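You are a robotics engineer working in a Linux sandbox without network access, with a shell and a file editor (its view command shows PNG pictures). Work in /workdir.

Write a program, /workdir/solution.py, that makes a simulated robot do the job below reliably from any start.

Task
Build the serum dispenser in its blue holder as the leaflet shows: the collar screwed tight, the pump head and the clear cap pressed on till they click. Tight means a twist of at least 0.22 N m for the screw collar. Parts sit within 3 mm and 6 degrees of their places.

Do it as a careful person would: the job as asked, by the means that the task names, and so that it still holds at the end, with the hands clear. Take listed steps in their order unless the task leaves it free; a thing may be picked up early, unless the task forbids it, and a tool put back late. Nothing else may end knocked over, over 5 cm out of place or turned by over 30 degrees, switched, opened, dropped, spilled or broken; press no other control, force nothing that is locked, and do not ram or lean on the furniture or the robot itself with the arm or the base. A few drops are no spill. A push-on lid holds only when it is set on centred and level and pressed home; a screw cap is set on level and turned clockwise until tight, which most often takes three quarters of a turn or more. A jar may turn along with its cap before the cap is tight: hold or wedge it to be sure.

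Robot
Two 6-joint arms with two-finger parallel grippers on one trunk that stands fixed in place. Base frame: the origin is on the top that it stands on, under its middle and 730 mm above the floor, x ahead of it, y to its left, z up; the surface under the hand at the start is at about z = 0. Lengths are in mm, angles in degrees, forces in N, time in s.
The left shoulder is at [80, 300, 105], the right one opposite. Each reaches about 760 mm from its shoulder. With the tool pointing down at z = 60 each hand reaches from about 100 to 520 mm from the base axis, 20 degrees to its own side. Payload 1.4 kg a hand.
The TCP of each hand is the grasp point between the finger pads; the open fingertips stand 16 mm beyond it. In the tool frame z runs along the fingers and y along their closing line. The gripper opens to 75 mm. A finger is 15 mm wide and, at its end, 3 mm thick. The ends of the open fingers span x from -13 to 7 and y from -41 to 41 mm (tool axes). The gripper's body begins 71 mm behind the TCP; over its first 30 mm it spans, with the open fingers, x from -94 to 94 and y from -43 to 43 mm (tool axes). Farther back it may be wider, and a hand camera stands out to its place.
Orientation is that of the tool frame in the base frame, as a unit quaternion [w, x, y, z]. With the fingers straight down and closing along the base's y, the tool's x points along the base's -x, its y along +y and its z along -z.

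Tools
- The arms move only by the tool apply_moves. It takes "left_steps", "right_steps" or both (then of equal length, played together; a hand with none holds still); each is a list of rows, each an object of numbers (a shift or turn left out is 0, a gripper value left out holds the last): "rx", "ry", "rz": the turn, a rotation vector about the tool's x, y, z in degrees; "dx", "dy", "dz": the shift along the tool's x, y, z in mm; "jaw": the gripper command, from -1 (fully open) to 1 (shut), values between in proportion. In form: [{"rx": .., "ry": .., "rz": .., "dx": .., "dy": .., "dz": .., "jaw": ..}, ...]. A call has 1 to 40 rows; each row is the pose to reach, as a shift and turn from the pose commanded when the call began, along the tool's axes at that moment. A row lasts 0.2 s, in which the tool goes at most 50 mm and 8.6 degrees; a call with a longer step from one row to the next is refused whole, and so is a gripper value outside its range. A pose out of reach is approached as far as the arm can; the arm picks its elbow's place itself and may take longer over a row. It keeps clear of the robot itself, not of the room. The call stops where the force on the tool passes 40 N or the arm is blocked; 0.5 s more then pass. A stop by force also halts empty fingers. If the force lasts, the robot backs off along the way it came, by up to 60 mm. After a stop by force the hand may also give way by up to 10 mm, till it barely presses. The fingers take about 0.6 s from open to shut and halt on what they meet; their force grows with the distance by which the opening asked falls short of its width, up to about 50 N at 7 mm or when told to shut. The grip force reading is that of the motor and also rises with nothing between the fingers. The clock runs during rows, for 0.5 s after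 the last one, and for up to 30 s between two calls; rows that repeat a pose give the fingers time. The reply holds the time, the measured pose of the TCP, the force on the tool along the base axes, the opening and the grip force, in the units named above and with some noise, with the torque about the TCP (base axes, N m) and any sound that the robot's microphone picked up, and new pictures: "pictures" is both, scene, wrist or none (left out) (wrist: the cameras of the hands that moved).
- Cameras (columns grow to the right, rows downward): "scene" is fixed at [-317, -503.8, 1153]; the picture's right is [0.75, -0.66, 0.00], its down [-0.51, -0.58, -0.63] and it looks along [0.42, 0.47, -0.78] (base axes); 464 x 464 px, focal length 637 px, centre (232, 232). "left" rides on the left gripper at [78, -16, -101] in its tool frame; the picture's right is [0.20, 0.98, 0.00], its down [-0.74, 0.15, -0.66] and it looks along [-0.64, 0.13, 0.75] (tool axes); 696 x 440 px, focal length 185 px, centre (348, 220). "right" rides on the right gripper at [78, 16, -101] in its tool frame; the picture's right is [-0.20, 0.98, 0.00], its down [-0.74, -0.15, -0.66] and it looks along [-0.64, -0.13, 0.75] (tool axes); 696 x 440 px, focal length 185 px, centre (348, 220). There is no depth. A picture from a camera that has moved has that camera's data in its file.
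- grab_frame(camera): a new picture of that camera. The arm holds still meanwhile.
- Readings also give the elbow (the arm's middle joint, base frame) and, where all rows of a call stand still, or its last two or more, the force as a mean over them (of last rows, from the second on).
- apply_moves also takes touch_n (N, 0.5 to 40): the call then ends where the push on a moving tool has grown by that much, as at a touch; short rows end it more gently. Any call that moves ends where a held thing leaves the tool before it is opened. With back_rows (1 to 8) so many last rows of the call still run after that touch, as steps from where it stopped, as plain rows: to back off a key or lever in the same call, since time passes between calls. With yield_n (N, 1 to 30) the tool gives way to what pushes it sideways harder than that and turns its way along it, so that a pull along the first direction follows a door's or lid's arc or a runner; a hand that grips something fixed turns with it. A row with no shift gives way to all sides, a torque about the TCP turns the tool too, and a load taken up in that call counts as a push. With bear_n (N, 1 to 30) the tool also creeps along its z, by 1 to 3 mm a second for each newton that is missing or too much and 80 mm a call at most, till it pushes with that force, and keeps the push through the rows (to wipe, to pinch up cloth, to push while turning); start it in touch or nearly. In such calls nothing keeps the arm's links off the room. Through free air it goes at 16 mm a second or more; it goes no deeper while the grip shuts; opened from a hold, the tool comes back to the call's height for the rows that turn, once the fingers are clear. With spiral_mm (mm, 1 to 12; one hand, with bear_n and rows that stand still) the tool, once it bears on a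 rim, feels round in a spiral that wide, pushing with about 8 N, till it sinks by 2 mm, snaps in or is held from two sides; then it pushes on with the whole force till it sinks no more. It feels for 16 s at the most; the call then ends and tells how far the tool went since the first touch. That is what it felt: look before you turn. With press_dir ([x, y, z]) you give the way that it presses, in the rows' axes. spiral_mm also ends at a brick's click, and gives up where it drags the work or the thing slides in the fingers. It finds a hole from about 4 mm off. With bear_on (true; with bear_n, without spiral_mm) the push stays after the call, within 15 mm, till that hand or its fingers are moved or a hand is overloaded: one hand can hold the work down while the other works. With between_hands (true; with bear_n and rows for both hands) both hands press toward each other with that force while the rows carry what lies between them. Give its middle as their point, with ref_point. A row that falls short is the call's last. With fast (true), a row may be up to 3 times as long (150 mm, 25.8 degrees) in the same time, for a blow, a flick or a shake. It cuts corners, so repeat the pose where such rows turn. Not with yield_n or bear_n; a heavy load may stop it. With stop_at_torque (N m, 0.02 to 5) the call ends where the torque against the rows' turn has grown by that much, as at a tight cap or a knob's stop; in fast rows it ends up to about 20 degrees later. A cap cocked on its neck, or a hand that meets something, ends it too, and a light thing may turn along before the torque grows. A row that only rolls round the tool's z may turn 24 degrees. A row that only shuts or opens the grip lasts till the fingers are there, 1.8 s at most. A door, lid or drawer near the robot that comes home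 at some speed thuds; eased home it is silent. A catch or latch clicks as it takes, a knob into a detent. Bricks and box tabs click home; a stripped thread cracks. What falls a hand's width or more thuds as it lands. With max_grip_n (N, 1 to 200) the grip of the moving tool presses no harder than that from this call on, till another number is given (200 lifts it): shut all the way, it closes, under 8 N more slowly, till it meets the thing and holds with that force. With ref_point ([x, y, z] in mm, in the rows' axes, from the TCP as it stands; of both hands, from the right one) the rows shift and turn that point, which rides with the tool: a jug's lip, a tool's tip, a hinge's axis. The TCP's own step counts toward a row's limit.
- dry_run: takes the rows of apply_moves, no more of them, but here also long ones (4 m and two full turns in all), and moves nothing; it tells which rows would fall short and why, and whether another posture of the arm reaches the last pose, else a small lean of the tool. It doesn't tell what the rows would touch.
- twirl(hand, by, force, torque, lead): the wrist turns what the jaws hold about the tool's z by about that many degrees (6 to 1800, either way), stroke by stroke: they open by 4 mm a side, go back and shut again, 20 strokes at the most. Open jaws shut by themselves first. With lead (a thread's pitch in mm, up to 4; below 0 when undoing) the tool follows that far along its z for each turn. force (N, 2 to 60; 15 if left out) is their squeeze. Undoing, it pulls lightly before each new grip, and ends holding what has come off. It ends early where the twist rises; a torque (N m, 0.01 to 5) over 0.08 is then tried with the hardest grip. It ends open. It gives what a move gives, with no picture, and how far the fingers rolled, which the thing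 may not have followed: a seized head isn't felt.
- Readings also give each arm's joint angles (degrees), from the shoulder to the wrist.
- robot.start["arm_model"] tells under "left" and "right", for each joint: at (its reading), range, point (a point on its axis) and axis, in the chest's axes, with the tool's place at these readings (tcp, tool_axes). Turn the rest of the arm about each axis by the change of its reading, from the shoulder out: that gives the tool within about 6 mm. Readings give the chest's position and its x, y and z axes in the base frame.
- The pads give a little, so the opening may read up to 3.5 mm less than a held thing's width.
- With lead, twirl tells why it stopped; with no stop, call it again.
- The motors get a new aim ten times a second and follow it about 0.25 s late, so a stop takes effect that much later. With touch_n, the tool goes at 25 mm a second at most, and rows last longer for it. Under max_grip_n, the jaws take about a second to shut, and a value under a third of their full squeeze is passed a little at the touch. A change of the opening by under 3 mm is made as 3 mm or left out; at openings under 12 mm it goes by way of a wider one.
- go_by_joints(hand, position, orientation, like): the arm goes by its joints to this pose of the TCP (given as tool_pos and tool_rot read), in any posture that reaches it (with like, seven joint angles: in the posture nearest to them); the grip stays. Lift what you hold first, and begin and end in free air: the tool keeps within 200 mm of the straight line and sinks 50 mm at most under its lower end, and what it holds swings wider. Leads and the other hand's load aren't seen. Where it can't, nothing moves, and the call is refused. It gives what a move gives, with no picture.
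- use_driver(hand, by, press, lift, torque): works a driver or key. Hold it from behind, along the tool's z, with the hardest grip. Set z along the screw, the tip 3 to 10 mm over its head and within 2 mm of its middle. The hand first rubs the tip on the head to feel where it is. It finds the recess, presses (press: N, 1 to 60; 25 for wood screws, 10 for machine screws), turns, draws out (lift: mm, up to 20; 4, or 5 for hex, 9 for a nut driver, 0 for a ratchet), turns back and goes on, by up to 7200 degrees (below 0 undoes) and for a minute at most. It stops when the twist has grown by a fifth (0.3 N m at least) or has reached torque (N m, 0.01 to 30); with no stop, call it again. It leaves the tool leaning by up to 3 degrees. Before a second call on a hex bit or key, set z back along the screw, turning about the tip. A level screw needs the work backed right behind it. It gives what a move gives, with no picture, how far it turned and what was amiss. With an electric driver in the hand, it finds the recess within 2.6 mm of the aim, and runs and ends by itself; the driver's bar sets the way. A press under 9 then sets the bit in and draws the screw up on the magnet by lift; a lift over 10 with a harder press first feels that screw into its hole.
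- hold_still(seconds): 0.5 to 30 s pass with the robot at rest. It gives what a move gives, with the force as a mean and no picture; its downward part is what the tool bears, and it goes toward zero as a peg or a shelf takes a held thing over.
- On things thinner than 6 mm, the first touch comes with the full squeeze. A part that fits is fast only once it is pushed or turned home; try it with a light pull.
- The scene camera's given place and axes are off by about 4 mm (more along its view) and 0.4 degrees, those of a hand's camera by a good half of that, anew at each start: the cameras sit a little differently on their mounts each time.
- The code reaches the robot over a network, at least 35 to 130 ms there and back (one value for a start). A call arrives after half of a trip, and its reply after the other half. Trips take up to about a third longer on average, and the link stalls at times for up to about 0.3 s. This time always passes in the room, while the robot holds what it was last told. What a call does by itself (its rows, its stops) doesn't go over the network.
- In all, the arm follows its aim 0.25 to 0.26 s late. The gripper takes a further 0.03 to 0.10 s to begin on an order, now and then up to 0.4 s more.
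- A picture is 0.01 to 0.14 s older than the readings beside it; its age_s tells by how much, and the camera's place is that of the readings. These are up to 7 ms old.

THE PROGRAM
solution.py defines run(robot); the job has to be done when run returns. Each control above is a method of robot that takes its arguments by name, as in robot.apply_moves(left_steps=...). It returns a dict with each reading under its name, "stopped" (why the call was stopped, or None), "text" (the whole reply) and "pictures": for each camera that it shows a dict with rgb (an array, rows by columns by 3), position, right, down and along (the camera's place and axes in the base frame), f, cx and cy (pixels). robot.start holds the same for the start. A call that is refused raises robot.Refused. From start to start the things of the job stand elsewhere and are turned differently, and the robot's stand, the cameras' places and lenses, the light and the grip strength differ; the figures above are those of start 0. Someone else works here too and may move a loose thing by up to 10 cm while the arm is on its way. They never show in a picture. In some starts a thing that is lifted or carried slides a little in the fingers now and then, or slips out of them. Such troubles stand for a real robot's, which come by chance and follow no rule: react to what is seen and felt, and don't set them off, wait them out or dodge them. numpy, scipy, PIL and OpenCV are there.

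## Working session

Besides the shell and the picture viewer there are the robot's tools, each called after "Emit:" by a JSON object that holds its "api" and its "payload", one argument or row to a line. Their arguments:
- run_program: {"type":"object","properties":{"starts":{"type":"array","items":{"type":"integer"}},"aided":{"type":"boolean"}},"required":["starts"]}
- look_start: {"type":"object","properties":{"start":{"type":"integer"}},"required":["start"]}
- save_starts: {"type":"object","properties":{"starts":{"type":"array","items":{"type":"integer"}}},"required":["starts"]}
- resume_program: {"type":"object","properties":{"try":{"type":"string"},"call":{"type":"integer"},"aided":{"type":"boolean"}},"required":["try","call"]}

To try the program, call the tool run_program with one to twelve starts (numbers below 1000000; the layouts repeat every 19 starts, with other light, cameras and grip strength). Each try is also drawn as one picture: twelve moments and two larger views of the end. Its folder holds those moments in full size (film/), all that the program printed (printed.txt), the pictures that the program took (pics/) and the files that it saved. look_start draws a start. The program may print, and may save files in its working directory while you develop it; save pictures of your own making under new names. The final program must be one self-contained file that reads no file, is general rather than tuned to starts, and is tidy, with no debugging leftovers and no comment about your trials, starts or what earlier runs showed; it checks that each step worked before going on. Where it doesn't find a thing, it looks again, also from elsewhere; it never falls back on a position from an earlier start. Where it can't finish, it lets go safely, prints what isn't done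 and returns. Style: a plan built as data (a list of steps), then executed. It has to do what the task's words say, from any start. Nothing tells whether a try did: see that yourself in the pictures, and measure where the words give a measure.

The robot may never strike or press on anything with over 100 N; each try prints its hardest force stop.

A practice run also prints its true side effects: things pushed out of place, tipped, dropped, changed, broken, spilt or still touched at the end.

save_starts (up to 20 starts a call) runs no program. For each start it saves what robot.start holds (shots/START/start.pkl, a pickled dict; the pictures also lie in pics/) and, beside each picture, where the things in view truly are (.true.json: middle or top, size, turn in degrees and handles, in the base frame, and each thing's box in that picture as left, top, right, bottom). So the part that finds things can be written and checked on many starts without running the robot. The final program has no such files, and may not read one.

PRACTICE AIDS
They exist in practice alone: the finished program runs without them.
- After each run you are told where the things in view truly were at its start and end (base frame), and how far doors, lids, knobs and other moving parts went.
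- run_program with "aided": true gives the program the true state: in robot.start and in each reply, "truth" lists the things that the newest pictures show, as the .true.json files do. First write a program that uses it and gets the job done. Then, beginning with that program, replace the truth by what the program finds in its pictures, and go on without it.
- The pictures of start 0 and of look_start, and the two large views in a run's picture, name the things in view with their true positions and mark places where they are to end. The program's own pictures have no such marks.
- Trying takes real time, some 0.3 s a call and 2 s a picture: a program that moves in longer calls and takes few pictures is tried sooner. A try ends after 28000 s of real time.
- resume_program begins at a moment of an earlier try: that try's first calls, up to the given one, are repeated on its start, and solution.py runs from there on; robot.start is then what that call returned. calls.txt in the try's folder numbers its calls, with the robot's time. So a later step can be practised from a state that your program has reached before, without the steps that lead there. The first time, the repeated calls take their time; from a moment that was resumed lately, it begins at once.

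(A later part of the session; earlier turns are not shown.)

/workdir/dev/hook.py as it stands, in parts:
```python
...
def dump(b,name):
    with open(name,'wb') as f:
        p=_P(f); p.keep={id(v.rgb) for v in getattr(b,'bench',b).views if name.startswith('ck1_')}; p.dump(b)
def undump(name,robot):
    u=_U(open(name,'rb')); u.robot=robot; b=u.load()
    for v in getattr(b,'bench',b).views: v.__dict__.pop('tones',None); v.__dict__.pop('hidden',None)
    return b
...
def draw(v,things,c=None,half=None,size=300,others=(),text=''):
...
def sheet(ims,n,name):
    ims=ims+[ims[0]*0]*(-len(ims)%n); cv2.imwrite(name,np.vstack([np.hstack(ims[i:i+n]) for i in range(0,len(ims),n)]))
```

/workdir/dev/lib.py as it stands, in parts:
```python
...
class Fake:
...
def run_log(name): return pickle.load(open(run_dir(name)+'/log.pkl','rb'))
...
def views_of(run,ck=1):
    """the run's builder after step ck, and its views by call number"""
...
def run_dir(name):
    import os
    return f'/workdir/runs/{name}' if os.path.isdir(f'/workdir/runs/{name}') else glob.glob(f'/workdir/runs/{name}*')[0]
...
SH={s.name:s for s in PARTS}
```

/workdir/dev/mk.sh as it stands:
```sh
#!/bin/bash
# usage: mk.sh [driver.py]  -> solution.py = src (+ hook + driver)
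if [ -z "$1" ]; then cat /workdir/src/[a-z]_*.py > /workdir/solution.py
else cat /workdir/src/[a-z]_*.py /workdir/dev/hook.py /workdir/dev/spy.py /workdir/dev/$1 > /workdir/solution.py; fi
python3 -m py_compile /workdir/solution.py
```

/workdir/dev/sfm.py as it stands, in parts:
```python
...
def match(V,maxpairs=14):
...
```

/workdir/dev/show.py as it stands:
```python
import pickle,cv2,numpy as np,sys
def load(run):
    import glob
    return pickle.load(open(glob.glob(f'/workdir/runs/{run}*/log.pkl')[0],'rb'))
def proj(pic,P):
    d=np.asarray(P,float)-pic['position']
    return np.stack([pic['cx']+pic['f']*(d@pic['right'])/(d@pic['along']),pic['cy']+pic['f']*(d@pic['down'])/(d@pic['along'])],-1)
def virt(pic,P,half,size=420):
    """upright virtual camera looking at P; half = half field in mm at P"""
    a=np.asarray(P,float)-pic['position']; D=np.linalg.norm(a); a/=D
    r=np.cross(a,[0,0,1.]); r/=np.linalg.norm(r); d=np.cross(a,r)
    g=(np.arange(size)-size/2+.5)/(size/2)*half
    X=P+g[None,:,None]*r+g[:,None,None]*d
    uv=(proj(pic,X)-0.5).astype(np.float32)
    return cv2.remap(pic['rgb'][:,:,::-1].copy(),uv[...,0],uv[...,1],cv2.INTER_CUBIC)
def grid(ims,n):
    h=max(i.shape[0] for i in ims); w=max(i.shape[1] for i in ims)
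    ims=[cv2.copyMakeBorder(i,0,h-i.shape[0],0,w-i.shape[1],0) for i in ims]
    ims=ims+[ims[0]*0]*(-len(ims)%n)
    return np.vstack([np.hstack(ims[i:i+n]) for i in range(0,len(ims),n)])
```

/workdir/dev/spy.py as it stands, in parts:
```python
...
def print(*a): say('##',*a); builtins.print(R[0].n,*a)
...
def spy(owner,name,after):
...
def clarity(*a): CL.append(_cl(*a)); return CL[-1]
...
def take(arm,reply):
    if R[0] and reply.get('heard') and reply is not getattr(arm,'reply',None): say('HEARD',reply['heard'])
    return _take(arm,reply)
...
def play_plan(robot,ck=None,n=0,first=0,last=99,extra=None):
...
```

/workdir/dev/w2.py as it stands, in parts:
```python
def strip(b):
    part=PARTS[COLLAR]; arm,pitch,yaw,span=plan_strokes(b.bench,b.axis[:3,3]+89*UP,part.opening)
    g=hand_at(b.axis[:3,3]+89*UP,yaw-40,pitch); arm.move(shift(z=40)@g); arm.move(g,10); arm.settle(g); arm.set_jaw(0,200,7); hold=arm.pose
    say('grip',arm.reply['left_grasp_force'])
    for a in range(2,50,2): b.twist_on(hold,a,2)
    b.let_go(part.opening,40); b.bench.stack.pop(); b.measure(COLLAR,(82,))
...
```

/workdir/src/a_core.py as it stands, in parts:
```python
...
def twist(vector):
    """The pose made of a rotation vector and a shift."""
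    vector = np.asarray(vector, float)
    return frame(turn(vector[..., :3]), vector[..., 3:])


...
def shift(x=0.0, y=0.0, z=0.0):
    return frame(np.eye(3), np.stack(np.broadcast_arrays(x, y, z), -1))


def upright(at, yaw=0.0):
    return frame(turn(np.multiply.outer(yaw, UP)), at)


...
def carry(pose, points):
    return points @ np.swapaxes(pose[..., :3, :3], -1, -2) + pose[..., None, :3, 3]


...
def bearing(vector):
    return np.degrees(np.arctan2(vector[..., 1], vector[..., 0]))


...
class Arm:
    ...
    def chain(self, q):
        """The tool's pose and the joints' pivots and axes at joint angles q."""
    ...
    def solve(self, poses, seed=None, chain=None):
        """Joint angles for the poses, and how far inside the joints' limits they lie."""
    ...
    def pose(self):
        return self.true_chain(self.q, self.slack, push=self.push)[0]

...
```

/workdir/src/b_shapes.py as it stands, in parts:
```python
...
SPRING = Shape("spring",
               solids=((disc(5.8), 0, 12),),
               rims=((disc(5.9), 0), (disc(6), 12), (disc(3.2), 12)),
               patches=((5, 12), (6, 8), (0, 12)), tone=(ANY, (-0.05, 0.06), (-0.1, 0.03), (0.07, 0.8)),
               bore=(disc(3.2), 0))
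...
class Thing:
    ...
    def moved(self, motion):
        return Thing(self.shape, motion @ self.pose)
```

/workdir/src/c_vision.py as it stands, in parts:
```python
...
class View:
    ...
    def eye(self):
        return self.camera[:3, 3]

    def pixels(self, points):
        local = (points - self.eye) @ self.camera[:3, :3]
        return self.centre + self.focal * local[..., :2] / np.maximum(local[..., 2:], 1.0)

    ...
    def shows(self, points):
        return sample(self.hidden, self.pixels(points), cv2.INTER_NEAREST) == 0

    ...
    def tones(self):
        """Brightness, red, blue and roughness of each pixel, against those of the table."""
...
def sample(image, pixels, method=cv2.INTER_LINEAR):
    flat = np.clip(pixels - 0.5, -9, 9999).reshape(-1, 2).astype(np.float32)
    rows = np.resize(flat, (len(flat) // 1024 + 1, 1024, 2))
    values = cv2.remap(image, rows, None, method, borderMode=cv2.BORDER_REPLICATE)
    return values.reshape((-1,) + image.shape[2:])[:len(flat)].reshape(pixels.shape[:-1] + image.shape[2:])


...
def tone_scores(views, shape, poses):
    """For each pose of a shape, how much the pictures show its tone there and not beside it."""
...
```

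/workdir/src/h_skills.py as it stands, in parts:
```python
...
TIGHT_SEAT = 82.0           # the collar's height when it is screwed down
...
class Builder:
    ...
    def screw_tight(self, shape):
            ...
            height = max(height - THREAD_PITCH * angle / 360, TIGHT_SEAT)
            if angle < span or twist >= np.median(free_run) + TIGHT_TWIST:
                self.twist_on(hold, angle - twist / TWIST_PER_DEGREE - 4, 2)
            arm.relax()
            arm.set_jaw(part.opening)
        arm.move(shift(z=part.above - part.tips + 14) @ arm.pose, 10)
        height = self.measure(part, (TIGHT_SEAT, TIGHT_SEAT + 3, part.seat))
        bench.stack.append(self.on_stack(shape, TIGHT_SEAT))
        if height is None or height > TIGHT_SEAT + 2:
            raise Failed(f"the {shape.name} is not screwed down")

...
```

```bash
cd /workdir; mkdir -p dev/ck; cat > dev/mkck.py <<'E'
"""mkck.py RUN CK CALL SIDE [drop-part]: a builder for resuming RUN at CALL"""
from lib import *
import os
run,ck,call,side=sys.argv[1],int(sys.argv[2]),int(sys.argv[3]),sys.argv[4]
b,V=views_of(run,ck); bench=b.bench
n1=int(glob.glob(run_dir(run)+'/ck1_*')[0].split('_')[-1][:-4])
bench.views=[v for k,v in V.items() if k<=n1 and v.arm in bench.workers]
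L=run_log(run)
b0=undump(glob.glob(f'{run_dir(run)}/ck{ck}_*')[0],None)
for a,a0 in zip(bench.arms,b0.bench.arms):
    a.take(L[call][2]); a.order=a0.order
    a.held=None; a.held_width=0; a.middle=getattr(a,'middle',0.0); a.grip=np.eye(4)
    if a.side==side: a.order=a.q; a.aim=a.pose; b.arm=a; a.opening=float(sys.argv[6])
b.first_grip=None
if sys.argv[5]!='-': del bench.loose[SH[sys.argv[5]]]
print(b.__dict__.keys(),bench.__dict__.keys(),bench.arms[0].__dict__.keys(),L[call][2]['t'],L[call][0])
os.chdir('/workdir/dev/ck'); dump(b,f"ck1_{L[call][2]['t']:.1f}_{call}_{ck}.pkl")
E
cd dev; python3 mkck.py 030_start6 1 67 right case 0; python3 mkck.py 030_start15 1 64 left case 0; sed -n 172,182p ../runs/029_start5/calls.txt | cut -c1-200; ls -la ck; ls ../runs/029_start5
```

```text
dict_keys(['bench', 'arm', 'axis', 'yaw', 'taken', 'first_grip']) dict_keys(['robot', 'arms', 'views', 'sightings', 'stack', 'loose', 'holder', 'clutter', 'clutter_girth', 'frame']) dict_keys(['robot', 'side', 'joints', 'zero', 'limits', 'pivots', 'axes', 'tool_at_zero', 'foot', 'outward', 'held', 'grip', 'middle', 'errors', 'q', 'slack', 'push', 'opening', 'clicks', 'reply', 'read', 'width', 'order', 'aim', 'lens', 'held_width']) 162.4 apply_moves
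dict_keys(['bench', 'arm', 'axis', 'yaw', 'taken', 'first_grip']) dict_keys(['robot', 'arms', 'views', 'sightings', 'stack', 'loose', 'holder', 'clutter', 'clutter_girth', 'frame']) dict_keys(['robot', 'side', 'joints', 'zero', 'limits', 'pivots', 'axes', 'tool_at_zero', 'foot', 'outward', 'held', 'grip', 'middle', 'errors', 'q', 'slack', 'push', 'opening', 'clicks', 'reply', 'read', 'width', 'order', 'aim', 'lens', 'held_width']) 157.3 apply_moves
172 312.0 s apply_moves
173 312.2 s grab_frame
174 316.4 s apply_moves
175 318.4 s apply_moves
176 319.9 s apply_moves
177 320.9 s apply_moves
178 321.0 s grab_frame
179 322.3 s apply_moves
180 323.3 s apply_moves
181 325.8 s apply_moves
182 325.9 s grab_frame
total 39892
drwxr-xr-x 2 agent agent     4096 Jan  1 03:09 .
drwxr-xr-x 6 agent agent     4096 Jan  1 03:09 ..
-rw-r--r-- 1 agent agent 20423340 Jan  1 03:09 ck1_157.3_64_1.pkl
-rw-r--r-- 1 agent agent 20412969 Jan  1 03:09 ck1_162.4_67_1.pkl
calls.txt
ck1_50.pkl
ck2_95.pkl
ck3_173.pkl
film
film.png
log.pkl
pics
printed.txt
solution.py
spy.png
spy.txt
```

```bash
cd /workdir/dev; python3 - <<'E'
s=open('mkck.py').read()
s=s.replace("b.first_grip=None","""n0=int(glob.glob(f'{run_dir(run)}/ck{ck}_*')[0].split('_')[-1][:-4])
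if not L[call][2].get('stopped'):
    a=b.arm; o=[x for x in b0.bench.arms if x.side==side][0].order
    for n,kw,r in L[n0+1:call+1]:
        if side+'_steps' in kw:
            row=kw[side+'_steps'][-1]; P=a.chain(o)[0]@twist([row[k] for k in ('rx','ry','rz','dx','dy','dz')]); o=a.solve(P,np.array(r[side+'_joint angles'])[a.joints],a.chain)[0]
    print(o-a.q); a.order=o
b.first_grip=None""")
open('mkck.py','w').write(s)
E
python3 mkck.py 029_start5 3 178 right "pump insert" 22.8; ls ck
cat > w3.py <<'E'
def run(robot):
    f=glob.glob('/workdir/dev/ck/ck1_%.1f_*'%robot.start['t']) or [min(glob.glob('/workdir/dev/ck/ck1_*'),key=lambda f:abs(float(f.split('_')[1])-robot.start['t']))]
    n,k=map(int,f[0][:-4].split('_')[-2:])
    play_plan(robot,f[0],n,k,k+1)
E
cd ..; python3 - <<'E'
import re
p='src/h_skills.py'; s=open(p).read()
s=s.replace("height > TIGHT_SEAT + 2:","height > TIGHT_SEAT + 3:")
open(p,'w').write(s)
E
dev/mk.sh w3.py
```

```text
ck1_157.3_64_1.pkl
ck1_162.4_67_1.pklTraceback (most recent call last):
  File "/workdir/dev/mkck.py", line 11, in <module>
    a.take(L[call][2]); a.order=a0.order
    ~~~~~~^^^^^^^^^^^^
  File "/workdir/src/a_core.py", line 194, in take
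    w, x, y, z = reply[self.side + "_tool_rot"]
                 ~~~~~^^^^^^^^^^^^^^^^^^^^^^^^^
KeyError: 'left_tool_rot'
```

Emit:
{"api": "resume_program", "payload": {
  "try": "030_start6",
  "call": 67,
  "aided": true
}}

```text
start 6: the program ran to its end; ended at 162 s after 0 calls; force stops 0; side effects: none; picture: runs/032_start6/film.png
truly, at the start (base frame, mm): square outer case middle [348.0, -3.0, 41.0], turned 68.0 degrees; serum cartridge middle [73.0, 152.0, 44.0], turned -86.0 degrees; pump insert middle [97.0, 35.0, 23.0], turned -124.0 degrees; return spring middle [260.0, -50.0, 6.0], turned 67.0 degrees; screw collar middle [199.0, -46.0, 15.0], turned 129.0 degrees; pump head middle [302.0, -95.0, 13.0], turned -4.0 degrees; clear cap middle [198.0, 133.0, 21.0], turned -86.0 degrees; yellow hose plug middle [289.0, -235.0, 7.0], turned 180.0 degrees; black hose plug middle [243.0, -235.0, 7.0], turned 180.0 degrees; white hose plug middle [197.0, -235.0, 7.0], turned 180.0 degrees; red hose plug middle [151.0, -235.0, 7.0], turned 180.0 degrees; pump stand middle [230.0, 240.0, 7.0], turned -90.0 degrees; serum dispenser leaflet middle [513.0, 64.0, 133.0], turned -96.0 degrees; hose chart middle [547.0, -600.0, 114.0], turned -90.0 degrees
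truly, at the end (base frame, mm): square outer case middle [345.0, 34.0, 20.0], turned -98.0 degrees; serum cartridge middle [73.0, 152.0, 44.0], turned -86.0 degrees; pump insert middle [97.0, 35.0, 23.0], turned -124.0 degrees; return spring middle [260.0, -50.0, 6.0], turned 67.0 degrees; screw collar middle [199.0, -46.0, 15.0], turned 129.0 degrees; pump head middle [302.0, -95.0, 13.0], turned -4.0 degrees; clear cap middle [198.0, 133.0, 21.0], turned -86.0 degrees; serum dispenser leaflet middle [514.0, 65.0, 133.0], turned -96.0 degrees; pump stand middle [230.0, 240.0, 7.0], turned -90.0 degrees; yellow hose plug middle [289.0, -235.0, 7.0], turned 180.0 degrees; black hose plug middle [243.0, -235.0, 7.0], turned 180.0 degrees
  File "solution.py", line 1330, in hunt
    travel(bench, arm, pose)
    ~~~~~~^^^^^^^^^^^^^^^^^^
  File "solution.py", line 1074, in travel
    arm.move(stop, 25 if arm.held else 35)
    ~~~~~~~~^^^^^^^^^^^^^^^^^^^^^^^^^^^^^^
  File "solution.py", line 256, in move
    if self.play(orders[first:first + ROWS_PER_CALL]):
       ~~~~~~~~~^^^^^^^^^^^^^^^^^^^^^^^^^^^^^^^^^^^^^
  File "solution.py", line 216, in play
    self.take(self.robot.apply_moves(**{self.side + "_steps": rows}, **options))
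              ^^^^^^^^^^^^^^^^^^^^^^
AttributeError: 'NoneType' object has no attribute 'apply_moves'
```

```bash
cd /workdir/dev; python3 - <<'E'
s=open('mkck.py').read()
s=s.replace("b.first_grip=None\n","b.first_grip=None\nbench.robot=bench.arms[0].robot=bench.arms[1].robot=Fake(None)\n")
open('mkck.py','w').write(s)
E
rm ck/*; python3 mkck.py 030_start6 1 67 right case 0 >/dev/null; python3 mkck.py 030_start15 1 64 left case 0 > /dev/null;  python3 mkck.py 029_start5 3 177 right "pump insert" 22.8 | cut -c1-100; ls ck
```

```text
[ 0.07  0.09 -0.02 -0.2  -0.05 -0.01]
dict_keys(['bench', 'arm', 'axis', 'yaw', 'taken', 'first_grip']) dict_keys(['robot', 'arms', 'views
ck1_157.3_64_1.pkl
ck1_162.4_67_1.pkl
ck1_320.9_177_3.pkl
```

Emit:
{"api": "resume_program", "payload": {
  "try": "030_start6",
  "call": 67,
  "aided": true
}}

```text
start 6: the program ran to its end; ended at 416 s after 114 calls; force stops 0; side effects: none; picture: runs/033_start6/film.png
truly, at the start (base frame, mm): square outer case middle [348.0, -3.0, 41.0], turned 68.0 degrees; serum cartridge middle [73.0, 152.0, 44.0], turned -86.0 degrees; pump insert middle [97.0, 35.0, 23.0], turned -124.0 degrees; return spring middle [260.0, -50.0, 6.0], turned 67.0 degrees; screw collar middle [199.0, -46.0, 15.0], turned 129.0 degrees; pump head middle [302.0, -95.0, 13.0], turned -4.0 degrees; clear cap middle [198.0, 133.0, 21.0], turned -86.0 degrees; yellow hose plug middle [289.0, -235.0, 7.0], turned 180.0 degrees; black hose plug middle [243.0, -235.0, 7.0], turned 180.0 degrees; white hose plug middle [197.0, -235.0, 7.0], turned 180.0 degrees; red hose plug middle [151.0, -235.0, 7.0], turned 180.0 degrees; pump stand middle [230.0, 240.0, 7.0], turned -90.0 degrees;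 serum dispenser leaflet middle [513.0, 64.0, 133.0], turned -96.0 degrees; hose chart middle [547.0, -600.0, 114.0], turned -90.0 degrees
truly, at the end (base frame, mm): square outer case middle [250.0, 50.0, 51.0], turned 0.0 degrees; serum cartridge middle [73.0, 152.0, 44.0], turned -86.0 degrees; pump insert middle [97.0, 35.0, 23.0], turned -124.0 degrees; return spring middle [260.0, -50.0, 6.0], turned 67.0 degrees; screw collar middle [199.0, -46.0, 15.0], turned 129.0 degrees; pump head middle [302.0, -95.0, 13.0], turned -4.0 degrees; clear cap middle [198.0, 133.0, 21.0], turned -86.0 degrees; pump stand middle [230.0, 240.0, 7.0], turned -90.0 degrees; black hose plug middle [243.0, -235.0, 7.0], turned 180.0 degrees; yellow hose plug middle [289.0, -235.0, 7.0], turned 180.0 degrees; white hose plug middle [197.0, -235.0, 7.0], turned 180.0 degrees; red hose plug middle [151.0, -235.0, 7.0], turned 180.0 degrees; serum dispenser leaflet middle [514.0, 65.0, 133.0], turned -96.0 degrees; hose chart middle [547.0, -600.0, 114.0], turned -90.0 degrees
ALL DONE 181 332
```

```bash
cd /workdir; cut -c1-220 runs/033_start6/spy.txt
```

```text
  67 ===== 1 stand the case in the holder
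  73   cand case 0 3 0.07[322.  20.] 0.01[361.  46.] 0.04[314.  -2.] 0.00[399.  74.]
  75   cand case 0 4 0.08[332.  19.] 0.02[359.  45.] 0.06[317.   1.] 0.00[325.  62.]
  77   cand case 0 5 0.08[333.  20.] 0.02[356.  45.] -0.00[397.  59.] 0.04[312.  -2.]
  79   cand case 0 6 0.11[331.  24.] 0.03[357.  43.] -0.00[397.  64.] 0.04[317.   1.]
  79   cand case 0 6 0.11[331.  24.] 0.03[357.  43.] -0.00[397.  64.] 0.04[317.   1.]
  79   cand case 90.0 6 0.39[348.  36.] 0.06[324.  13.] 0.06[361.  44.]
  79 hunt case [348.3  36.1  19.8] tilt 90 dir 32
  79 plan set down left r 397 yaw 72 pitch 18 z 27 -> r 268 yaw 91 pitch 18 z 27 tilt 90 [328.3 236. ]
  84 glance case [-0.2  0.1] m0.89/109 tone 0.47 tip z 84.9 w 58.0
  86 glance case [1.  0.6] m0.77/106 tone 0.48 tip z 48.9 w 58.0
  88 glance case [-0.6 -0.4] m0.83/99 tone 0.53 tip z 19.4 w 58.0
  90   settle [-1.7  0.1 -5.8] -> [-0.2 -0.5  0.2] 2
  93 gripped [-0.5  0.7] m0.73/77 in tool [ 2.  -0.9  6.9] w 39.8 29.0
 100   settle [ 1.6 -1.5  0.3] -> [ 1.1 -0.2  0.2] 1
 104 feed [22.  3.] 28.0@0/0 23.8@0/1 21.6@0/2 20.6@1/3 | side [ 2.3 -0.9] w 39.8
 108 plan set down left r 268 yaw 89 pitch -36 z 24 -> r 267 yaw 66 pitch 54 z 67 tilt 0 [328.3 277. ]
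 113       TRUE square outer case [324. 274.  20.  90.] (was [344.  35.  20.  90.] )
 113 glance case [ 1.  -1.6] m0.85/82 tone 0.52 tip z 83.4 w 57.8
 115 glance case [-0.1  0.6] m0.76/87 tone 0.53 tip z 51.4 w 57.8
 117 glance case [0.4 0.4] m0.76/87 tone 0.43 tip z 18.1 w 57.8
 121   settle [ 0.3  2.  -3.7] -> [-0.5 -1.   0.5] 4
 124 gripped [0.  0.1] m0.72/65 in tool [ 2.6 -0.6  6.4] w 39.8 30.4
 134   settle [ 1.7  1.6 -2.6] -> [ 1.2 -0.8  1.1] 4
 138 feed [22.  3.] 4.8@0/1 0.3@0/2 0.2@0/3 0.2@2/5 | side [3.1 1.6] w 39.8
 142 plan left [  5.  -30.  -90.3]
 145       TRUE square outer case [324. 275.  41.   0.] (was [323. 273.  20.  90.] )
 145 glance case [-0.4 -0.1] m0.86/177 tone 0.76 tip z 113.6 w 57.8
 147 glance case [0.3 1. ] m0.79/176 tone 0.75 tip z 91.9 w 57.8
 149 glance case [0.4 0. ] m0.86/162 tone 0.71 tip z 54.4 w 57.8
 151   settle [ 0.4  0.4 -3.2] -> [ 0.5  0.  -0. ] 2
 154 gripped [-0.1 -1. ] m0.75/107 in tool [ 1.7 -0.3 16.7] w 39.8 29.7
 161       TRUE square outer case [249.  50.  82.   1.] (was [324. 275.  41.   0.] ) est [251.7  52.3  82.4]
 161   held [-0.1  0.3 -0.5 -0.1 -0.2 -0. ] m0.75/105 0.71 0.45 0.49 0.49  w 39.8
 161   stack drift [-0.2  0.5 -0.4] case  m0.93/155 | foot [-1.7  0.4 41.8] tilt 0.9
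 163       TRUE square outer case [251.  47.  85.   0.] (was [249.  50.  82.   1.] ) est [253.5  49.7  85.4]
 163   held [ 0.   0.2 -0.6 -0.  -0.2 -0. ] m0.75/105 0.71 0.54 0.42 0.47  w 39.8
 163   stack drift [-0.2  0.2 -0.2] case  m0.94/159 | foot [ 0.4 -2.  44.6] tilt 0.6
 165       TRUE square outer case [250.  50.  83.   1.] (was [251.  47.  85.   0.] ) est [252.2  52.1  83.4]
 165   held [-0.   0.2 -0.5 -0.1 -0.3 -0.1] m0.75/104 0.71 0.44 0.48 0.50  w 39.8
 165   stack drift [-0.3  0.2 -0.3] case  m0.91/158 | foot [-0.9  0.4 42.8] tilt 0.7
 167       TRUE square outer case [250.  50.  85.   0.] (was [250.  50.  83.   1.] ) est [253.3  52.1  85.4]
 167   held [ 0.   0.2 -0.5 -0.1 -0.3  0. ] m0.76/105 0.73 0.57 0.47 0.51  w 39.8
 167   stack drift [-0.1  0.2 -0.3] case  m0.93/158 | foot [ 0.1  0.3 44.6] tilt 0.7
 177 feed [37.7  4. ] 38.8@0/0 34.6@0/-1 31.5@0/1 27.2@1/-0 24.7@0/0 19.0@1/-2 12.2@0/0 10.3@0/3 10.1@1/4 10.4@4/4 | side [ 0.5 -0. ] w 39.8
 181       TRUE square outer case [250.  50.  51.   0.] (was [250.  50.  85.   0.] )
 181   stack drift [-0.4  0.2 -0.2] case  m0.79/199 | foot  
 181 measure case 10.7 [0.63]
 181 time 332 robot 415.5
```

View /workdir/runs/033_start6/film.png

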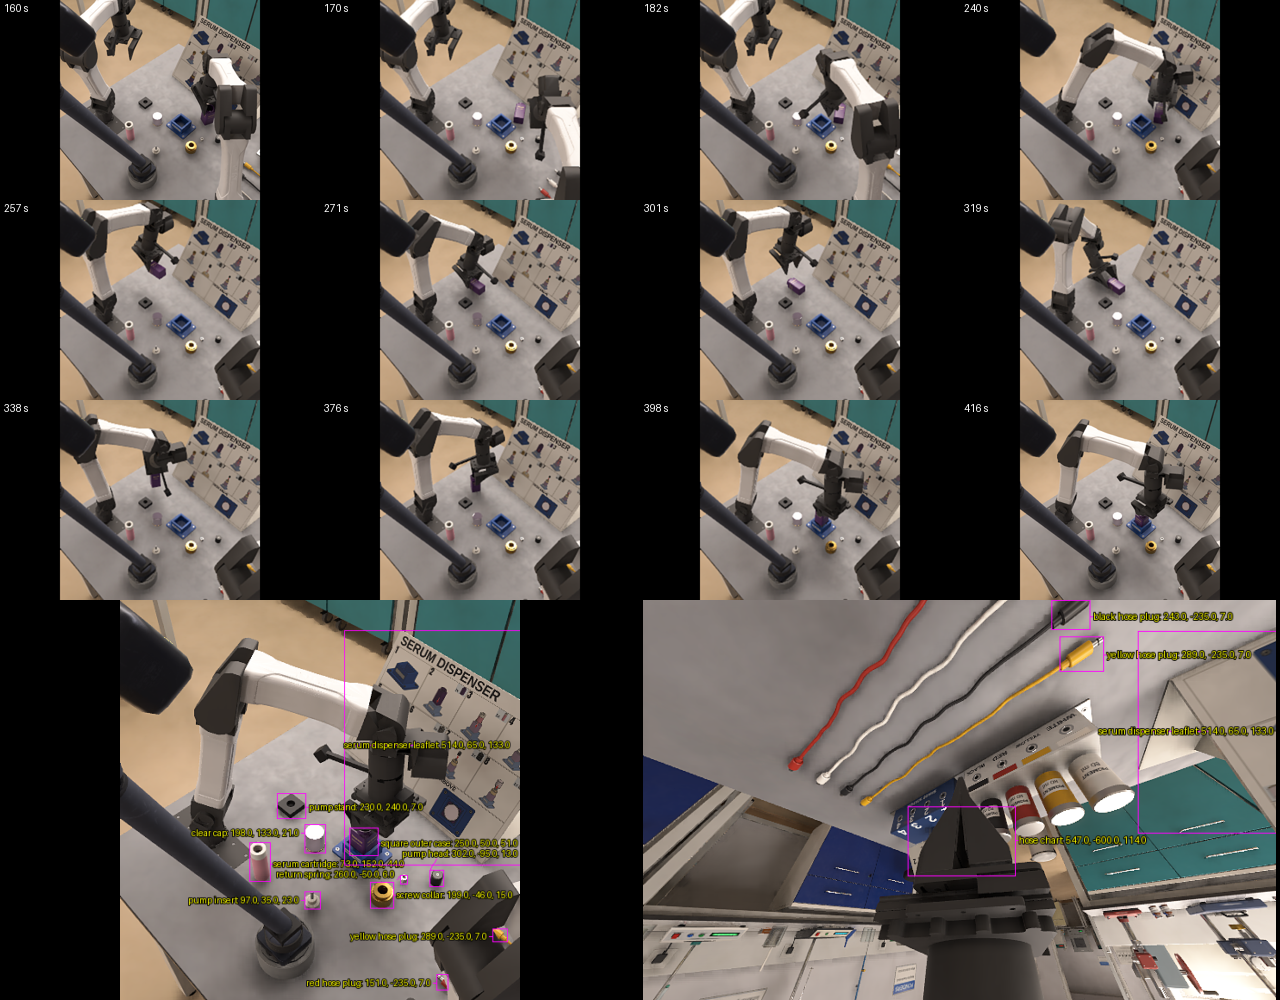

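Emit:
{"api": "resume_program", "payload": {
  "try": "030_start15",
  "call": 64,
  "aided": true
}}

```text
start 15: the program ran to its end; ended at 385 s after 101 calls; force stops 0; side effects: none; picture: runs/034_start15/film.png
truly, at the start (base frame, mm): square outer case middle [307.0, 227.0, 41.0], turned 175.0 degrees; serum cartridge middle [114.0, 107.0, 44.0], turned 76.0 degrees; pump insert middle [234.0, 203.0, 23.0], turned -179.0 degrees; return spring middle [423.0, 104.0, 6.0], turned 127.0 degrees; screw collar middle [416.0, 227.0, 15.0], turned 163.0 degrees; pump head middle [259.0, -115.0, 13.0], turned -124.0 degrees; clear cap middle [193.0, 28.0, 21.0], turned -130.0 degrees; yellow hose plug middle [339.0, -185.0, 7.0], turned 180.0 degrees; black hose plug middle [293.0, -185.0, 7.0], turned 180.0 degrees; pump stand middle [280.0, 290.0, 7.0], turned -90.0 degrees; white hose plug middle [247.0, -185.0, 7.0], turned 180.0 degrees; red hose plug middle [201.0, -185.0, 7.0], turned 180.0 degrees; serum dispenser leaflet middle [571.0, 86.0, 133.0], turned -93.0 degrees; hose chart middle [597.0, -550.0, 114.0], turned -90.0 degrees
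truly, at the end (base frame, mm): square outer case middle [300.0, 100.0, 51.0], turned -90.0 degrees; serum cartridge middle [114.0, 107.0, 44.0], turned 76.0 degrees; pump insert middle [234.0, 203.0, 23.0], turned -179.0 degrees; return spring middle [423.0, 104.0, 6.0], turned 127.0 degrees; screw collar middle [416.0, 227.0, 15.0], turned 163.0 degrees; pump head middle [259.0, -115.0, 13.0], turned -124.0 degrees; clear cap middle [193.0, 28.0, 21.0], turned -130.0 degrees; pump stand middle [280.0, 290.0, 7.0], turned -90.0 degrees; serum dispenser leaflet middle [571.0, 86.0, 133.0], turned -93.0 degrees; black hose plug middle [293.0, -185.0, 7.0], turned 180.0 degrees; yellow hose plug middle [339.0, -185.0, 7.0], turned 180.0 degrees; hose chart middle [597.0, -550.0, 114.0], turned -90.0 degrees
119 Trying again: the case has slipped out of the fingers.
ALL DONE 165 293
```

Emit:
{"api": "resume_program", "payload": {
  "try": "029_start5",
  "call": 177,
  "aided": true
}}

```text
start 5: the program ran to its end; ended at 480 s after 83 calls; force stops 0; side effects: none; picture: runs/035_start5/film.png
truly, at the start (base frame, mm): square outer case middle [315.0, 245.0, 41.0], turned -132.0 degrees; serum cartridge middle [212.0, -85.0, 44.0], turned -160.0 degrees; pump insert middle [127.0, -20.0, 23.0], turned -95.0 degrees; return spring middle [338.0, -132.0, 6.0], turned -29.0 degrees; screw collar middle [201.0, 93.0, 15.0], turned -9.0 degrees; pump head middle [55.0, 56.0, 13.0], turned -110.0 degrees; clear cap middle [349.0, 101.0, 21.0], turned -36.0 degrees; yellow hose plug middle [289.0, -285.0, 7.0], turned 180.0 degrees; black hose plug middle [243.0, -285.0, 7.0], turned 180.0 degrees; white hose plug middle [197.0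, -285.0, 7.0], turned 180.0 degrees; serum dispenser leaflet middle [511.0, 4.0, 133.0], turned -88.0 degrees; red hose plug middle [151.0, -285.0, 7.0], turned 180.0 degrees
truly, at the end (base frame, mm): square outer case middle [250.0, 0.0, 51.0], turned 179.0 degrees; serum cartridge middle [250.0, 0.0, 58.0], turned -158.0 degrees; pump insert middle [250.0, -1.0, 111.0], turned -112.0 degrees; return spring middle [338.0, -132.0, 6.0], turned -29.0 degrees; screw collar middle [201.0, 93.0, 15.0], turned -9.0 degrees; pump head middle [55.0, 56.0, 13.0], turned -110.0 degrees; clear cap middle [349.0, 101.0, 21.0], turned -36.0 degrees; pump stand middle [230.0, 190.0, 7.0], turned -90.0 degrees; serum dispenser leaflet middle [511.0, 4.0, 133.0], turned -88.0 degrees; black hose plug middle [243.0, -285.0, 7.0], turned 180.0 degrees; white hose plug middle [197.0, -285.0, 7.0], turned 180.0 degrees; red hose plug middle [151.0, -285.0, 7.0], turned 180.0 degrees
ALL DONE 260 217
```

```bash
cd /workdir; grep -v -E "held \[|stack drift" runs/034_start15/spy.txt | cut -c1-220; echo; grep -v -E "held \[|stack drift" runs/035_start5/spy.txt | cut -c1-220
```

```text
  64 ===== 1 stand the case in the holder
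  70   cand case 0 3 0.11[348. 273.] 0.02[354. 308.] 0.00[394. 277.] 0.00[391. 328.]
  72   cand case 0 4 0.07[345. 268.] 0.01[353. 308.] 0.00[376. 342.] -0.00[400. 304.]
  74   cand case 0 5 0.07[348. 273.] 0.02[359. 313.] 0.00[326. 310.] 0.04[325. 262.]
  76   cand case 0 6 0.06[347. 273.] 0.02[359. 313.] 0.00[409. 321.] -0.00[364. 348.]
  76   cand case 0 6 0.06[347. 273.] 0.02[359. 313.] 0.00[409. 321.] -0.00[364. 348.]
  76   cand case 90.0 6 0.42[353. 294.] 0.04[358. 273.] 0.00[310. 343.]
  76 hunt case [352.8 293.9  19.8] tilt 90 dir 74
  76 plan set down left r 301 yaw 70 pitch -36 z 24 -> r 396 yaw 57 pitch 54 z 67 tilt 0 [278.1 -33.6]
  80 glance case [-0.2 -0.7] m0.86/83 tone 0.54 tip z 85.4 w 57.4
  82 glance case [0.3 0. ] m0.71/85 tone 0.56 tip z 50.9 w 57.4
  84 glance case [0.3 0.4] m0.60/87 tone 0.54 tip z 16.8 w 57.4
  88   settle [ 1.1  1.  -2.6] -> [ 0.3 -0.3  0.5] 4
  91 gripped [0.3 0.2] m0.74/64 in tool [ 2.  -0.5  7.9] w 39.6 29.3
  99   settle [ 0.5 -1.5  0.8] -> [ 0.  -0.9  0.6] 1
 102 feed [22.  3.] 6.3@0/-0 3.3@0/2 3.4@1/4 | side [ 0.4 -1. ] w 39.6
 106 plan left [ 10.  -90.   -0.1]
 109       TRUE square outer case [285. -35.  41.   0.] (was [359. 292.  20.  90.] )
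 109 glance case [-1.6 -1.1] m0.66/178 tone 0.71 tip z 115.2 w 57.6
 111 glance case [1.5 0.5] m0.66/176 tone 0.72 tip z 89.8 w 57.6
 113 glance case [0.5 0.3] m0.65/164 tone 0.65 tip z 54.3 w 57.6
 115   settle [-1.  -0.1 -2.3] -> [ 0.3 -0.3 -0.1] 2
 118 gripped [-0.6  0.4] m0.70/110 in tool [ 4.6 -0.4 19.2] w 39.6 28.1
 119 ## Trying again: the case has slipped out of the fingers.
 125   cand case 0 3 0.63[277. -34.] 0.02[315. -63.] 0.01[303. -78.] 0.02[254. -13.]
 125 hunt case [277.2 -33.7  41. ] tilt 0 dir 22
 125 plan left [ 10.  -91.1  -0.1]
 128 glance case [-0.6  0. ] m0.67/172 tone 0.70 tip z 116.4 w 57.2
 130 glance case [ 0.1 -0.3] m0.65/169 tone 0.73 tip z 89.5 w 57.2
 132 glance case [ 0.1 -0.3] m0.68/166 tone 0.66 tip z 55.2 w 57.2
 134   settle [-1.3 -0.8 -2.9] -> [-0.2 -0.1 -0.6] 2
 137 gripped [-0.8  0.2] m0.63/107 in tool [ 3.8 -0.3 18.6] w 39.6 28.3
 144       TRUE square outer case [298. 101.  84.   0.] (was [283. -35.  41.   0.] ) est [291.5 101.5  83.9]
 146       TRUE square outer case [301. 100.  85.   0.] (was [298. 101.  84.   0.] ) est [293.2 100.2  85.5]
 157 feed [36.  4.] 38.2@0/0 33.5@0/0 28.7@0/-0 24.3@0/0 21.8@0/1 21.9@1/3 21.8@4/5 | side [0.1 0.2] w 39.6
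 159 spiral [ 0.3 -0.8 -0.5] None 
 161 feed [14.1  4. ] 21.2@0/10 21.1@2/13 | side [0.2 0.4] w 39.6
 165       TRUE square outer case [300. 100.  51.   0.] (was [300. 101.  84.   0.] )
 165 measure case 10.5 [0.68]
 165 time 293 robot 384.4

 177 ===== 3 press the pump insert into the cartridge
 184   cand pump insert 0 3 0.03[  66. -101.] 0.02[23. 25.] 0.00[32. -4.] 0.01[  84. -101.]
 186   cand pump insert 0 4 0.03[  66. -101.] 0.02[23. 25.] 0.00[32. -4.] 0.00[208. 101.]
 186   cand pump insert 0 4 0.03[  66. -101.] 0.02[23. 25.] 0.00[32. -4.] 0.00[208. 101.]
 186   cand pump insert 64.0 4 0.34[ 74. -92.] 0.03[20. 24.] 0.01[13.  4.]
 186   cand pump insert 111.0 4 0.09[  64. -107.] 0.09[32. 18.] 0.05[ -0. -27.]
 186 hunt pump insert [ 73.8 -92.   16.8] tilt 64 dir 51
 186 plan set down right r 224 yaw -33 pitch -28 z 29 -> r 216 yaw -24 pitch 36 z 45 tilt 0 [ 259.5 -210.8]
 190 glance pump insert [-1.  -1.5] m0.85/119 tone 0.75 tip z 88.3 w 22.9
 192 glance pump insert [0.1 0.5] m0.84/115 tone 0.58 tip z 53.6 w 22.9
 194 glance pump insert [-0.1  0.5] m0.82/108 tone 0.54 tip z 21.0 w 22.9
 196   settle [-0.2  2.4 -2.8] -> [-0.6 -0.4 -0.1] 2
 199 gripped [ 1.2 -0.7] m0.86/82 in tool [ 1.1 -0.2  7.1] w 4.8 52.0
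 207   settle [-0.5  0.9 -1.7] -> [0.3 0.2 0.1] 2
 212 feed [22.  3.] 8.0@0/2 3.9@0/0 0.1@0/1 0.3@0/4 0.5@3/5 | side [3.  2.9] w 4.8
 216 plan right [ 7.5 24.1 58.3]
 220       TRUE pump insert [ 269. -206.   23.    0.] (was [ 81. -93.  17.  63.] )
 220 glance pump insert [3.2 3.6] m0.83/110 tone 0.61 tip z 79.9 w 22.8
 222 glance pump insert [-0.2 -0.1] m0.86/110 tone 0.32 tip z 55.5 w 22.8
 224 glance pump insert [-0.2  0.3] m0.82/108 tone 0.20 tip z 37.5 w 22.8
 227   settle [-1.   1.8 -3.9] -> [-0.  -0.5  0.3] 3
 230 gripped [ 0.8 -0.4] m0.83/68 in tool [ 1.6 -0.3 17.9] w 4.6 52.0
 236       TRUE pump insert [250.  -1. 129.   1.] (was [ 269. -207.   23.    0.] ) est [245.6  -2.4 129.4]
 238       TRUE pump insert [250.  -1. 131.   1.] (was [250.  -1. 129.   1.] ) est [244.6  -2.4 131.2]
 256 feed [23.1 28. ] 101.9@0/1 99.8@0/5 99.2@1/2 97.5@3/3 96.4@5/6 95.4@7/8 93.0@9/11 91.9@10/11 88.5@12/14 88.3@12/12 88.5@14/16 88.4@17/19 88.4@19/21 87.8@21/24 86.8@23/24 86.8@24/26 86.4@26/29 85.0@27/28 | side [-1.2
 260       TRUE pump insert [250.  -1. 111.   1.] (was [250.  -1. 131.   1.] )
 260 measure pump insert 87.4 [0.57 0.55 0.17]
 260 time 217 robot 480.1
```

```bash
cd /workdir; cat > dev/gl.py <<'E'
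import re,sys,glob,collections,numpy as np
D=collections.defaultdict(list)
for pat in sys.argv[1:]:
  for f in sorted(glob.glob(f'/workdir/runs/{pat}_*/spy.txt')):
    for l in open(f):
        m=re.match(r' *(\d+) glance (.+?) (None|\[.*\]) m([\d.]+)/(\d+) tone (-?[\d.]+) tip z ([\d.]+)',l)
        if m:
            D[m[2]].append((float(m[4]),int(m[5]),float(m[6]),m[3]=='None'))
            if m[3]=='None' or float(m[6])<0.08 or float(m[4])<.4: print(f.split('/')[-2],l.strip())
for k,v in D.items():
    v=np.array(v,float); v=v[v[:,3]==0]; print(k,len(v),'match',np.percentile(v[:,0],[0,5,50]),'count',np.percentile(v[:,1],[0,5,50]),'tone',np.percentile(v[:,2],[0,5,50]))
E
python3 dev/gl.py 031; grep -n -E "cand spring|cand cap|hunt" runs/031_*/spy.txt | cut -c1-200
```

```text
031_start12 371 glance spring None m0.26/43 tone -0.00 tip z 18.1 w 28.5
031_start19 170 glance pump insert None m0.76/113 tone 0.00 tip z 38.3 w 23.0
031_start20 169 glance pump insert None m0.07/113 tone 0.00 tip z 74.8 w 22.5
031_start20 357 glance spring None m0.87/43 tone -0.07 tip z 5.7 w 28.6
031_start4 176 glance pump insert [-0.2 -0.5] m0.69/107 tone 0.07 tip z 36.5 w 23.0
031_start4 439 glance cap [0.4 0.4] m0.31/126 tone 0.44 tip z 22.2 w 57.6
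case 36 match [0.55  0.585 0.75 ] count [162. 164. 169.] tone [0.56   0.6275 0.7   ]
cartridge 36 match [0.7    0.7525 0.89  ] count [121. 122. 123.] tone [0.74 0.74 0.77]
pump insert 38 match [0.66  0.741 0.82 ] count [105.   107.85 113.  ] tone [0.07  0.124 0.48 ]
collar 36 match [0.71   0.7275 0.82  ] count [139. 140. 142.] tone [0.47   0.4925 0.69  ]
spring 39 match [0.49 0.63 0.85] count [43. 43. 43.] tone [0.1   0.148 0.55 ]
pump head 36 match [0.74   0.7775 0.92  ] count [58. 58. 67.] tone [0.38  0.425 0.68 ]
cap 36 match [0.31 0.43 0.68] count [124. 124. 126.] tone [0.24  0.26  0.435]
runs/031_start11/spy.txt:6:  33   cand cap 0 11 0.56[327. 520.] 0.01[365. 525.] 0.01[350. 553.] 0.00[332. 556.]
runs/031_start11/spy.txt:8:  33   cand spring 0 11 0.31[115. 513.] 0.10[125. 181.] 0.06[264. 178.] 0.01[212. 124.]
runs/031_start12/spy.txt:6:  50   cand cap 0 24 0.24[344. 115.] 0.01[377. 104.] 0.01[355.  79.] -0.00[371. 136.]
runs/031_start12/spy.txt:8:  50   cand spring 0 24 0.40[388.   8.] 0.07[ 279. -272.] 0.06[ 323. -271.] 0.01[ 226. -359.]
runs/031_start12/spy.txt:153: 380   cand spring 0 3 0.30[393. -66.] 0.02[466. -24.] 0.00[531. -67.] 0.01[466. -79.]
runs/031_start12/spy.txt:154: 380 hunt spring [392.7 -66.3   6. ] tilt 0 dir 109
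runs/031_start15/spy.txt:6:  50   cand cap 0 24 0.21[186.  29.] 0.00[192.  -8.] 0.00[188.  45.] 0.00[166.  -3.]
runs/031_start15/spy.txt:8:  50   cand spring 0 24 0.35[416. 106.] 0.02[ 327. -167.] 0.05[ 284. -167.] 0.04[ 192. -167.]
runs/031_start19/spy.txt:6:  48   cand cap 0 23 0.43[278. -36.] 0.01[311. -26.] -0.00[271. -17.] 0.00[296. -68.]
runs/031_start19/spy.txt:8:  48   cand spring 0 23 0.33[388. 180.] 0.10[ 195. -164.] 0.02[ 242. -173.] -0.00[ 191. -247.]
runs/031_start19/spy.txt:64: 179 hunt pump insert [354.8 230.7  22.7] tilt 0 dir -107
runs/031_start20/spy.txt:6:  50   cand cap 0 24 0.23[153. -62.] 0.01[149. -99.] 0.00[185. -84.] 0.00[162. -44.]
runs/031_start20/spy.txt:8:  50   cand spring 0 24 0.05[ 288. -269.] 0.05[ 333. -268.] 0.20[428.   7.] 0.01[ 236. -371.]
runs/031_start20/spy.txt:67: 178 hunt pump insert [ 44.9 143.1  22.7] tilt 0 dir -72
runs/031_start20/spy.txt:134: 367   cand spring 0 3 0.12[429.   7.] 0.01[474. -82.] 0.01[ 472. -106.] 0.02[477.  50.]
runs/031_start20/spy.txt:135: 369   cand spring 0 4 0.13[429.   7.] 0.01[474. -82.] 0.00[322. 116.] 0.01[ 473. -105.]
runs/031_start20/spy.txt:136: 371   cand spring 0 5 0.12[428.   8.] 0.00[497. 100.] 0.00[482.  97.] 0.00[507. 127.]
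runs/031_start20/spy.txt:137: 371   cand spring 0 5 0.12[428.   8.] 0.00[497. 100.] 0.00[482.  97.] 0.00[507. 127.]
runs/031_start20/spy.txt:138: 371   cand spring 90.0 5 0.10[422.   3.] 0.11[422.   4.] 0.04[428.   6.]
runs/031_start20/spy.txt:139: 371 hunt spring [428.5   7.5   6. ] tilt 0 dir -164
runs/031_start21/spy.txt:6:  50   cand cap 0 24 0.30[246. 112.] 0.00[226.  84.] 0.00[278. 137.]
runs/031_start21/spy.txt:8:  50   cand spring 0 24 0.01[ 227. -376.] 0.17[ 297. -119.] 0.05[ 282. -276.] 0.04[ 327. -277.]
runs/031_start22/spy.txt:6:  50   cand cap 0 24 0.25[ 384. -165.] 0.01[ 406. -200.] 0.01[ 398. -152.] 0.01[ 423. -166.]
runs/031_start22/spy.txt:8:  50   cand spring 0 24 0.39[ 230. -112.] 0.07[ 278. -272.] 0.08[ 324. -272.] 0.00[ 225. -373.]
runs/031_start23/spy.txt:6:  50   cand cap 0 24 0.14[ 230. -101.] 0.01[ 243. -109.] 0.00[ 37. 327.] 0.00[  7. 343.]
runs/031_start23/spy.txt:8:  50   cand spring 0 24 0.25[ 350. -186.] 0.03[ 268. -215.] 0.06[ 223. -216.] 0.00[ 184. -326.]
runs/031_start24/spy.txt:6:  50   cand cap 0 24 0.26[344.  99.] 0.01[349.  78.]
runs/031_start24/spy.txt:8:  50   cand spring 0 24 0.37[ 331. -134.] 0.06[ 278. -269.] 0.04[ 234. -271.] 0.01[ 227. -372.]
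runs/031_start4/spy.txt:6:  50   cand cap 0 24 0.20[ 231. -102.] -0.00[ 247. -111.] -0.00[218. -69.]
runs/031_start4/spy.txt:8:  50   cand spring 0 24 0.26[ 350. -186.] 0.03[ 269. -216.] 0.00[ 169. -323.] 0.00[ 169. -312.]
runs/031_start5/spy.txt:6:  50   cand cap 0 24 0.30[344. 100.] 0.00[375.  81.] 0.01[347.  78.] 0.00[383. 108.]
runs/031_start5/spy.txt:8:  50   cand spring 0 24 0.35[ 331. -134.] 0.07[ 278. -269.] 0.05[ 235. -270.] 0.01[ 228. -375.]
runs/031_start6/spy.txt:6:  50   cand cap 0 24 0.34[203. 134.] -0.00[206. 152.]
runs/031_start6/spy.txt:8:  50   cand spring 0 24 0.30[262. -51.] 0.00[ 186. -319.] 0.00[ 186. -304.] 0.02[ 285. -220.]
```

```bash
cd /workdir/dev; cat > q1.py <<'E'
from lib import *
b,V=views_of('031_start20',1)
t=b.bench.loose[SPRING]; ims=[]
for k,v in V.items():
    if (k<=50 or 350<k<375) and v.shows(t.middle) and np.linalg.norm(v.eye-t.at)<400:
        ts=tone_scores([v],SPRING,t.pose[None])[0]
        ins=carry(t.pose@upright(np.zeros(3),bearing((v.eye-t.at)@t.pose[:3,:3])),np.array([(r*np.cos(a),r*np.sin(a),z) for r,z in SPRING.patches for a in (-.8,0,.8)]))
        print(k,round(np.linalg.norm(v.eye-t.at)),'%.2f'%ts,'%.2f'%clarity([v],t,[]),sample(v.tones.astype(np.float32),v.pixels(ins)).mean(0))
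        ims.append(draw(v,[t.moved(shift(z=-500))],c=t.middle,half=25,size=160,text=f'{k} {ts:.2f}'))
sheet(ims,8,'v.png')
E
python3 q1.py
```

```text
22 331 0.48 0.46 [-0.22  0.02 -0.03  0.24]
24 381 0.25 0.05 [-0.11  0.02 -0.04  0.1 ]
26 346 0.21 0.13 [ 0.06  0.03 -0.03  0.09]
28 291 0.48 0.50 [-0.28  0.01 -0.04  0.31]
30 304 0.22 0.50 [-0.36  0.01 -0.02  0.47]
32 295 -0.12 0.06 [-0.66  0.35  0.44  0.19]
34 279 0.55 0.47 [-0.23  0.01 -0.03  0.34]
37 286 0.26 0.47 [-0.44  0.01 -0.03  0.41]
39 305 0.09 -0.12 [-0.05  0.03 -0.03  0.28]
41 352 0.25 0.18 [-0.28  0.04 -0.06  0.18]
43 295 0.46 0.38 [-0.41  0.01 -0.04  0.34]
45 310 0.12 0.57 [-0.37  0.02 -0.03  0.38]
47 384 0.28 0.14 [-0.19  0.02 -0.05  0.11]
49 335 0.48 0.49 [-0.25  0.02 -0.04  0.26]
353 189 0.27 0.37 [-0.54  0.04 -0.05  0.37]
355 157 0.38 0.25 [-0.23  0.01 -0.01  0.33]
357 149 0.11 0.35 [-0.4   0.03 -0.03  0.37]
363 298 0.41 0.26 [-0.2  -0.01 -0.02  0.33]
365 350 0.26 0.20 [ 0.01 -0.02  0.01  0.17]
367 360 0.33 0.14 [-0.25  0.01 -0.04  0.12]
371 303 0.21 0.52 [-0.45  0.02 -0.03  0.41]
```

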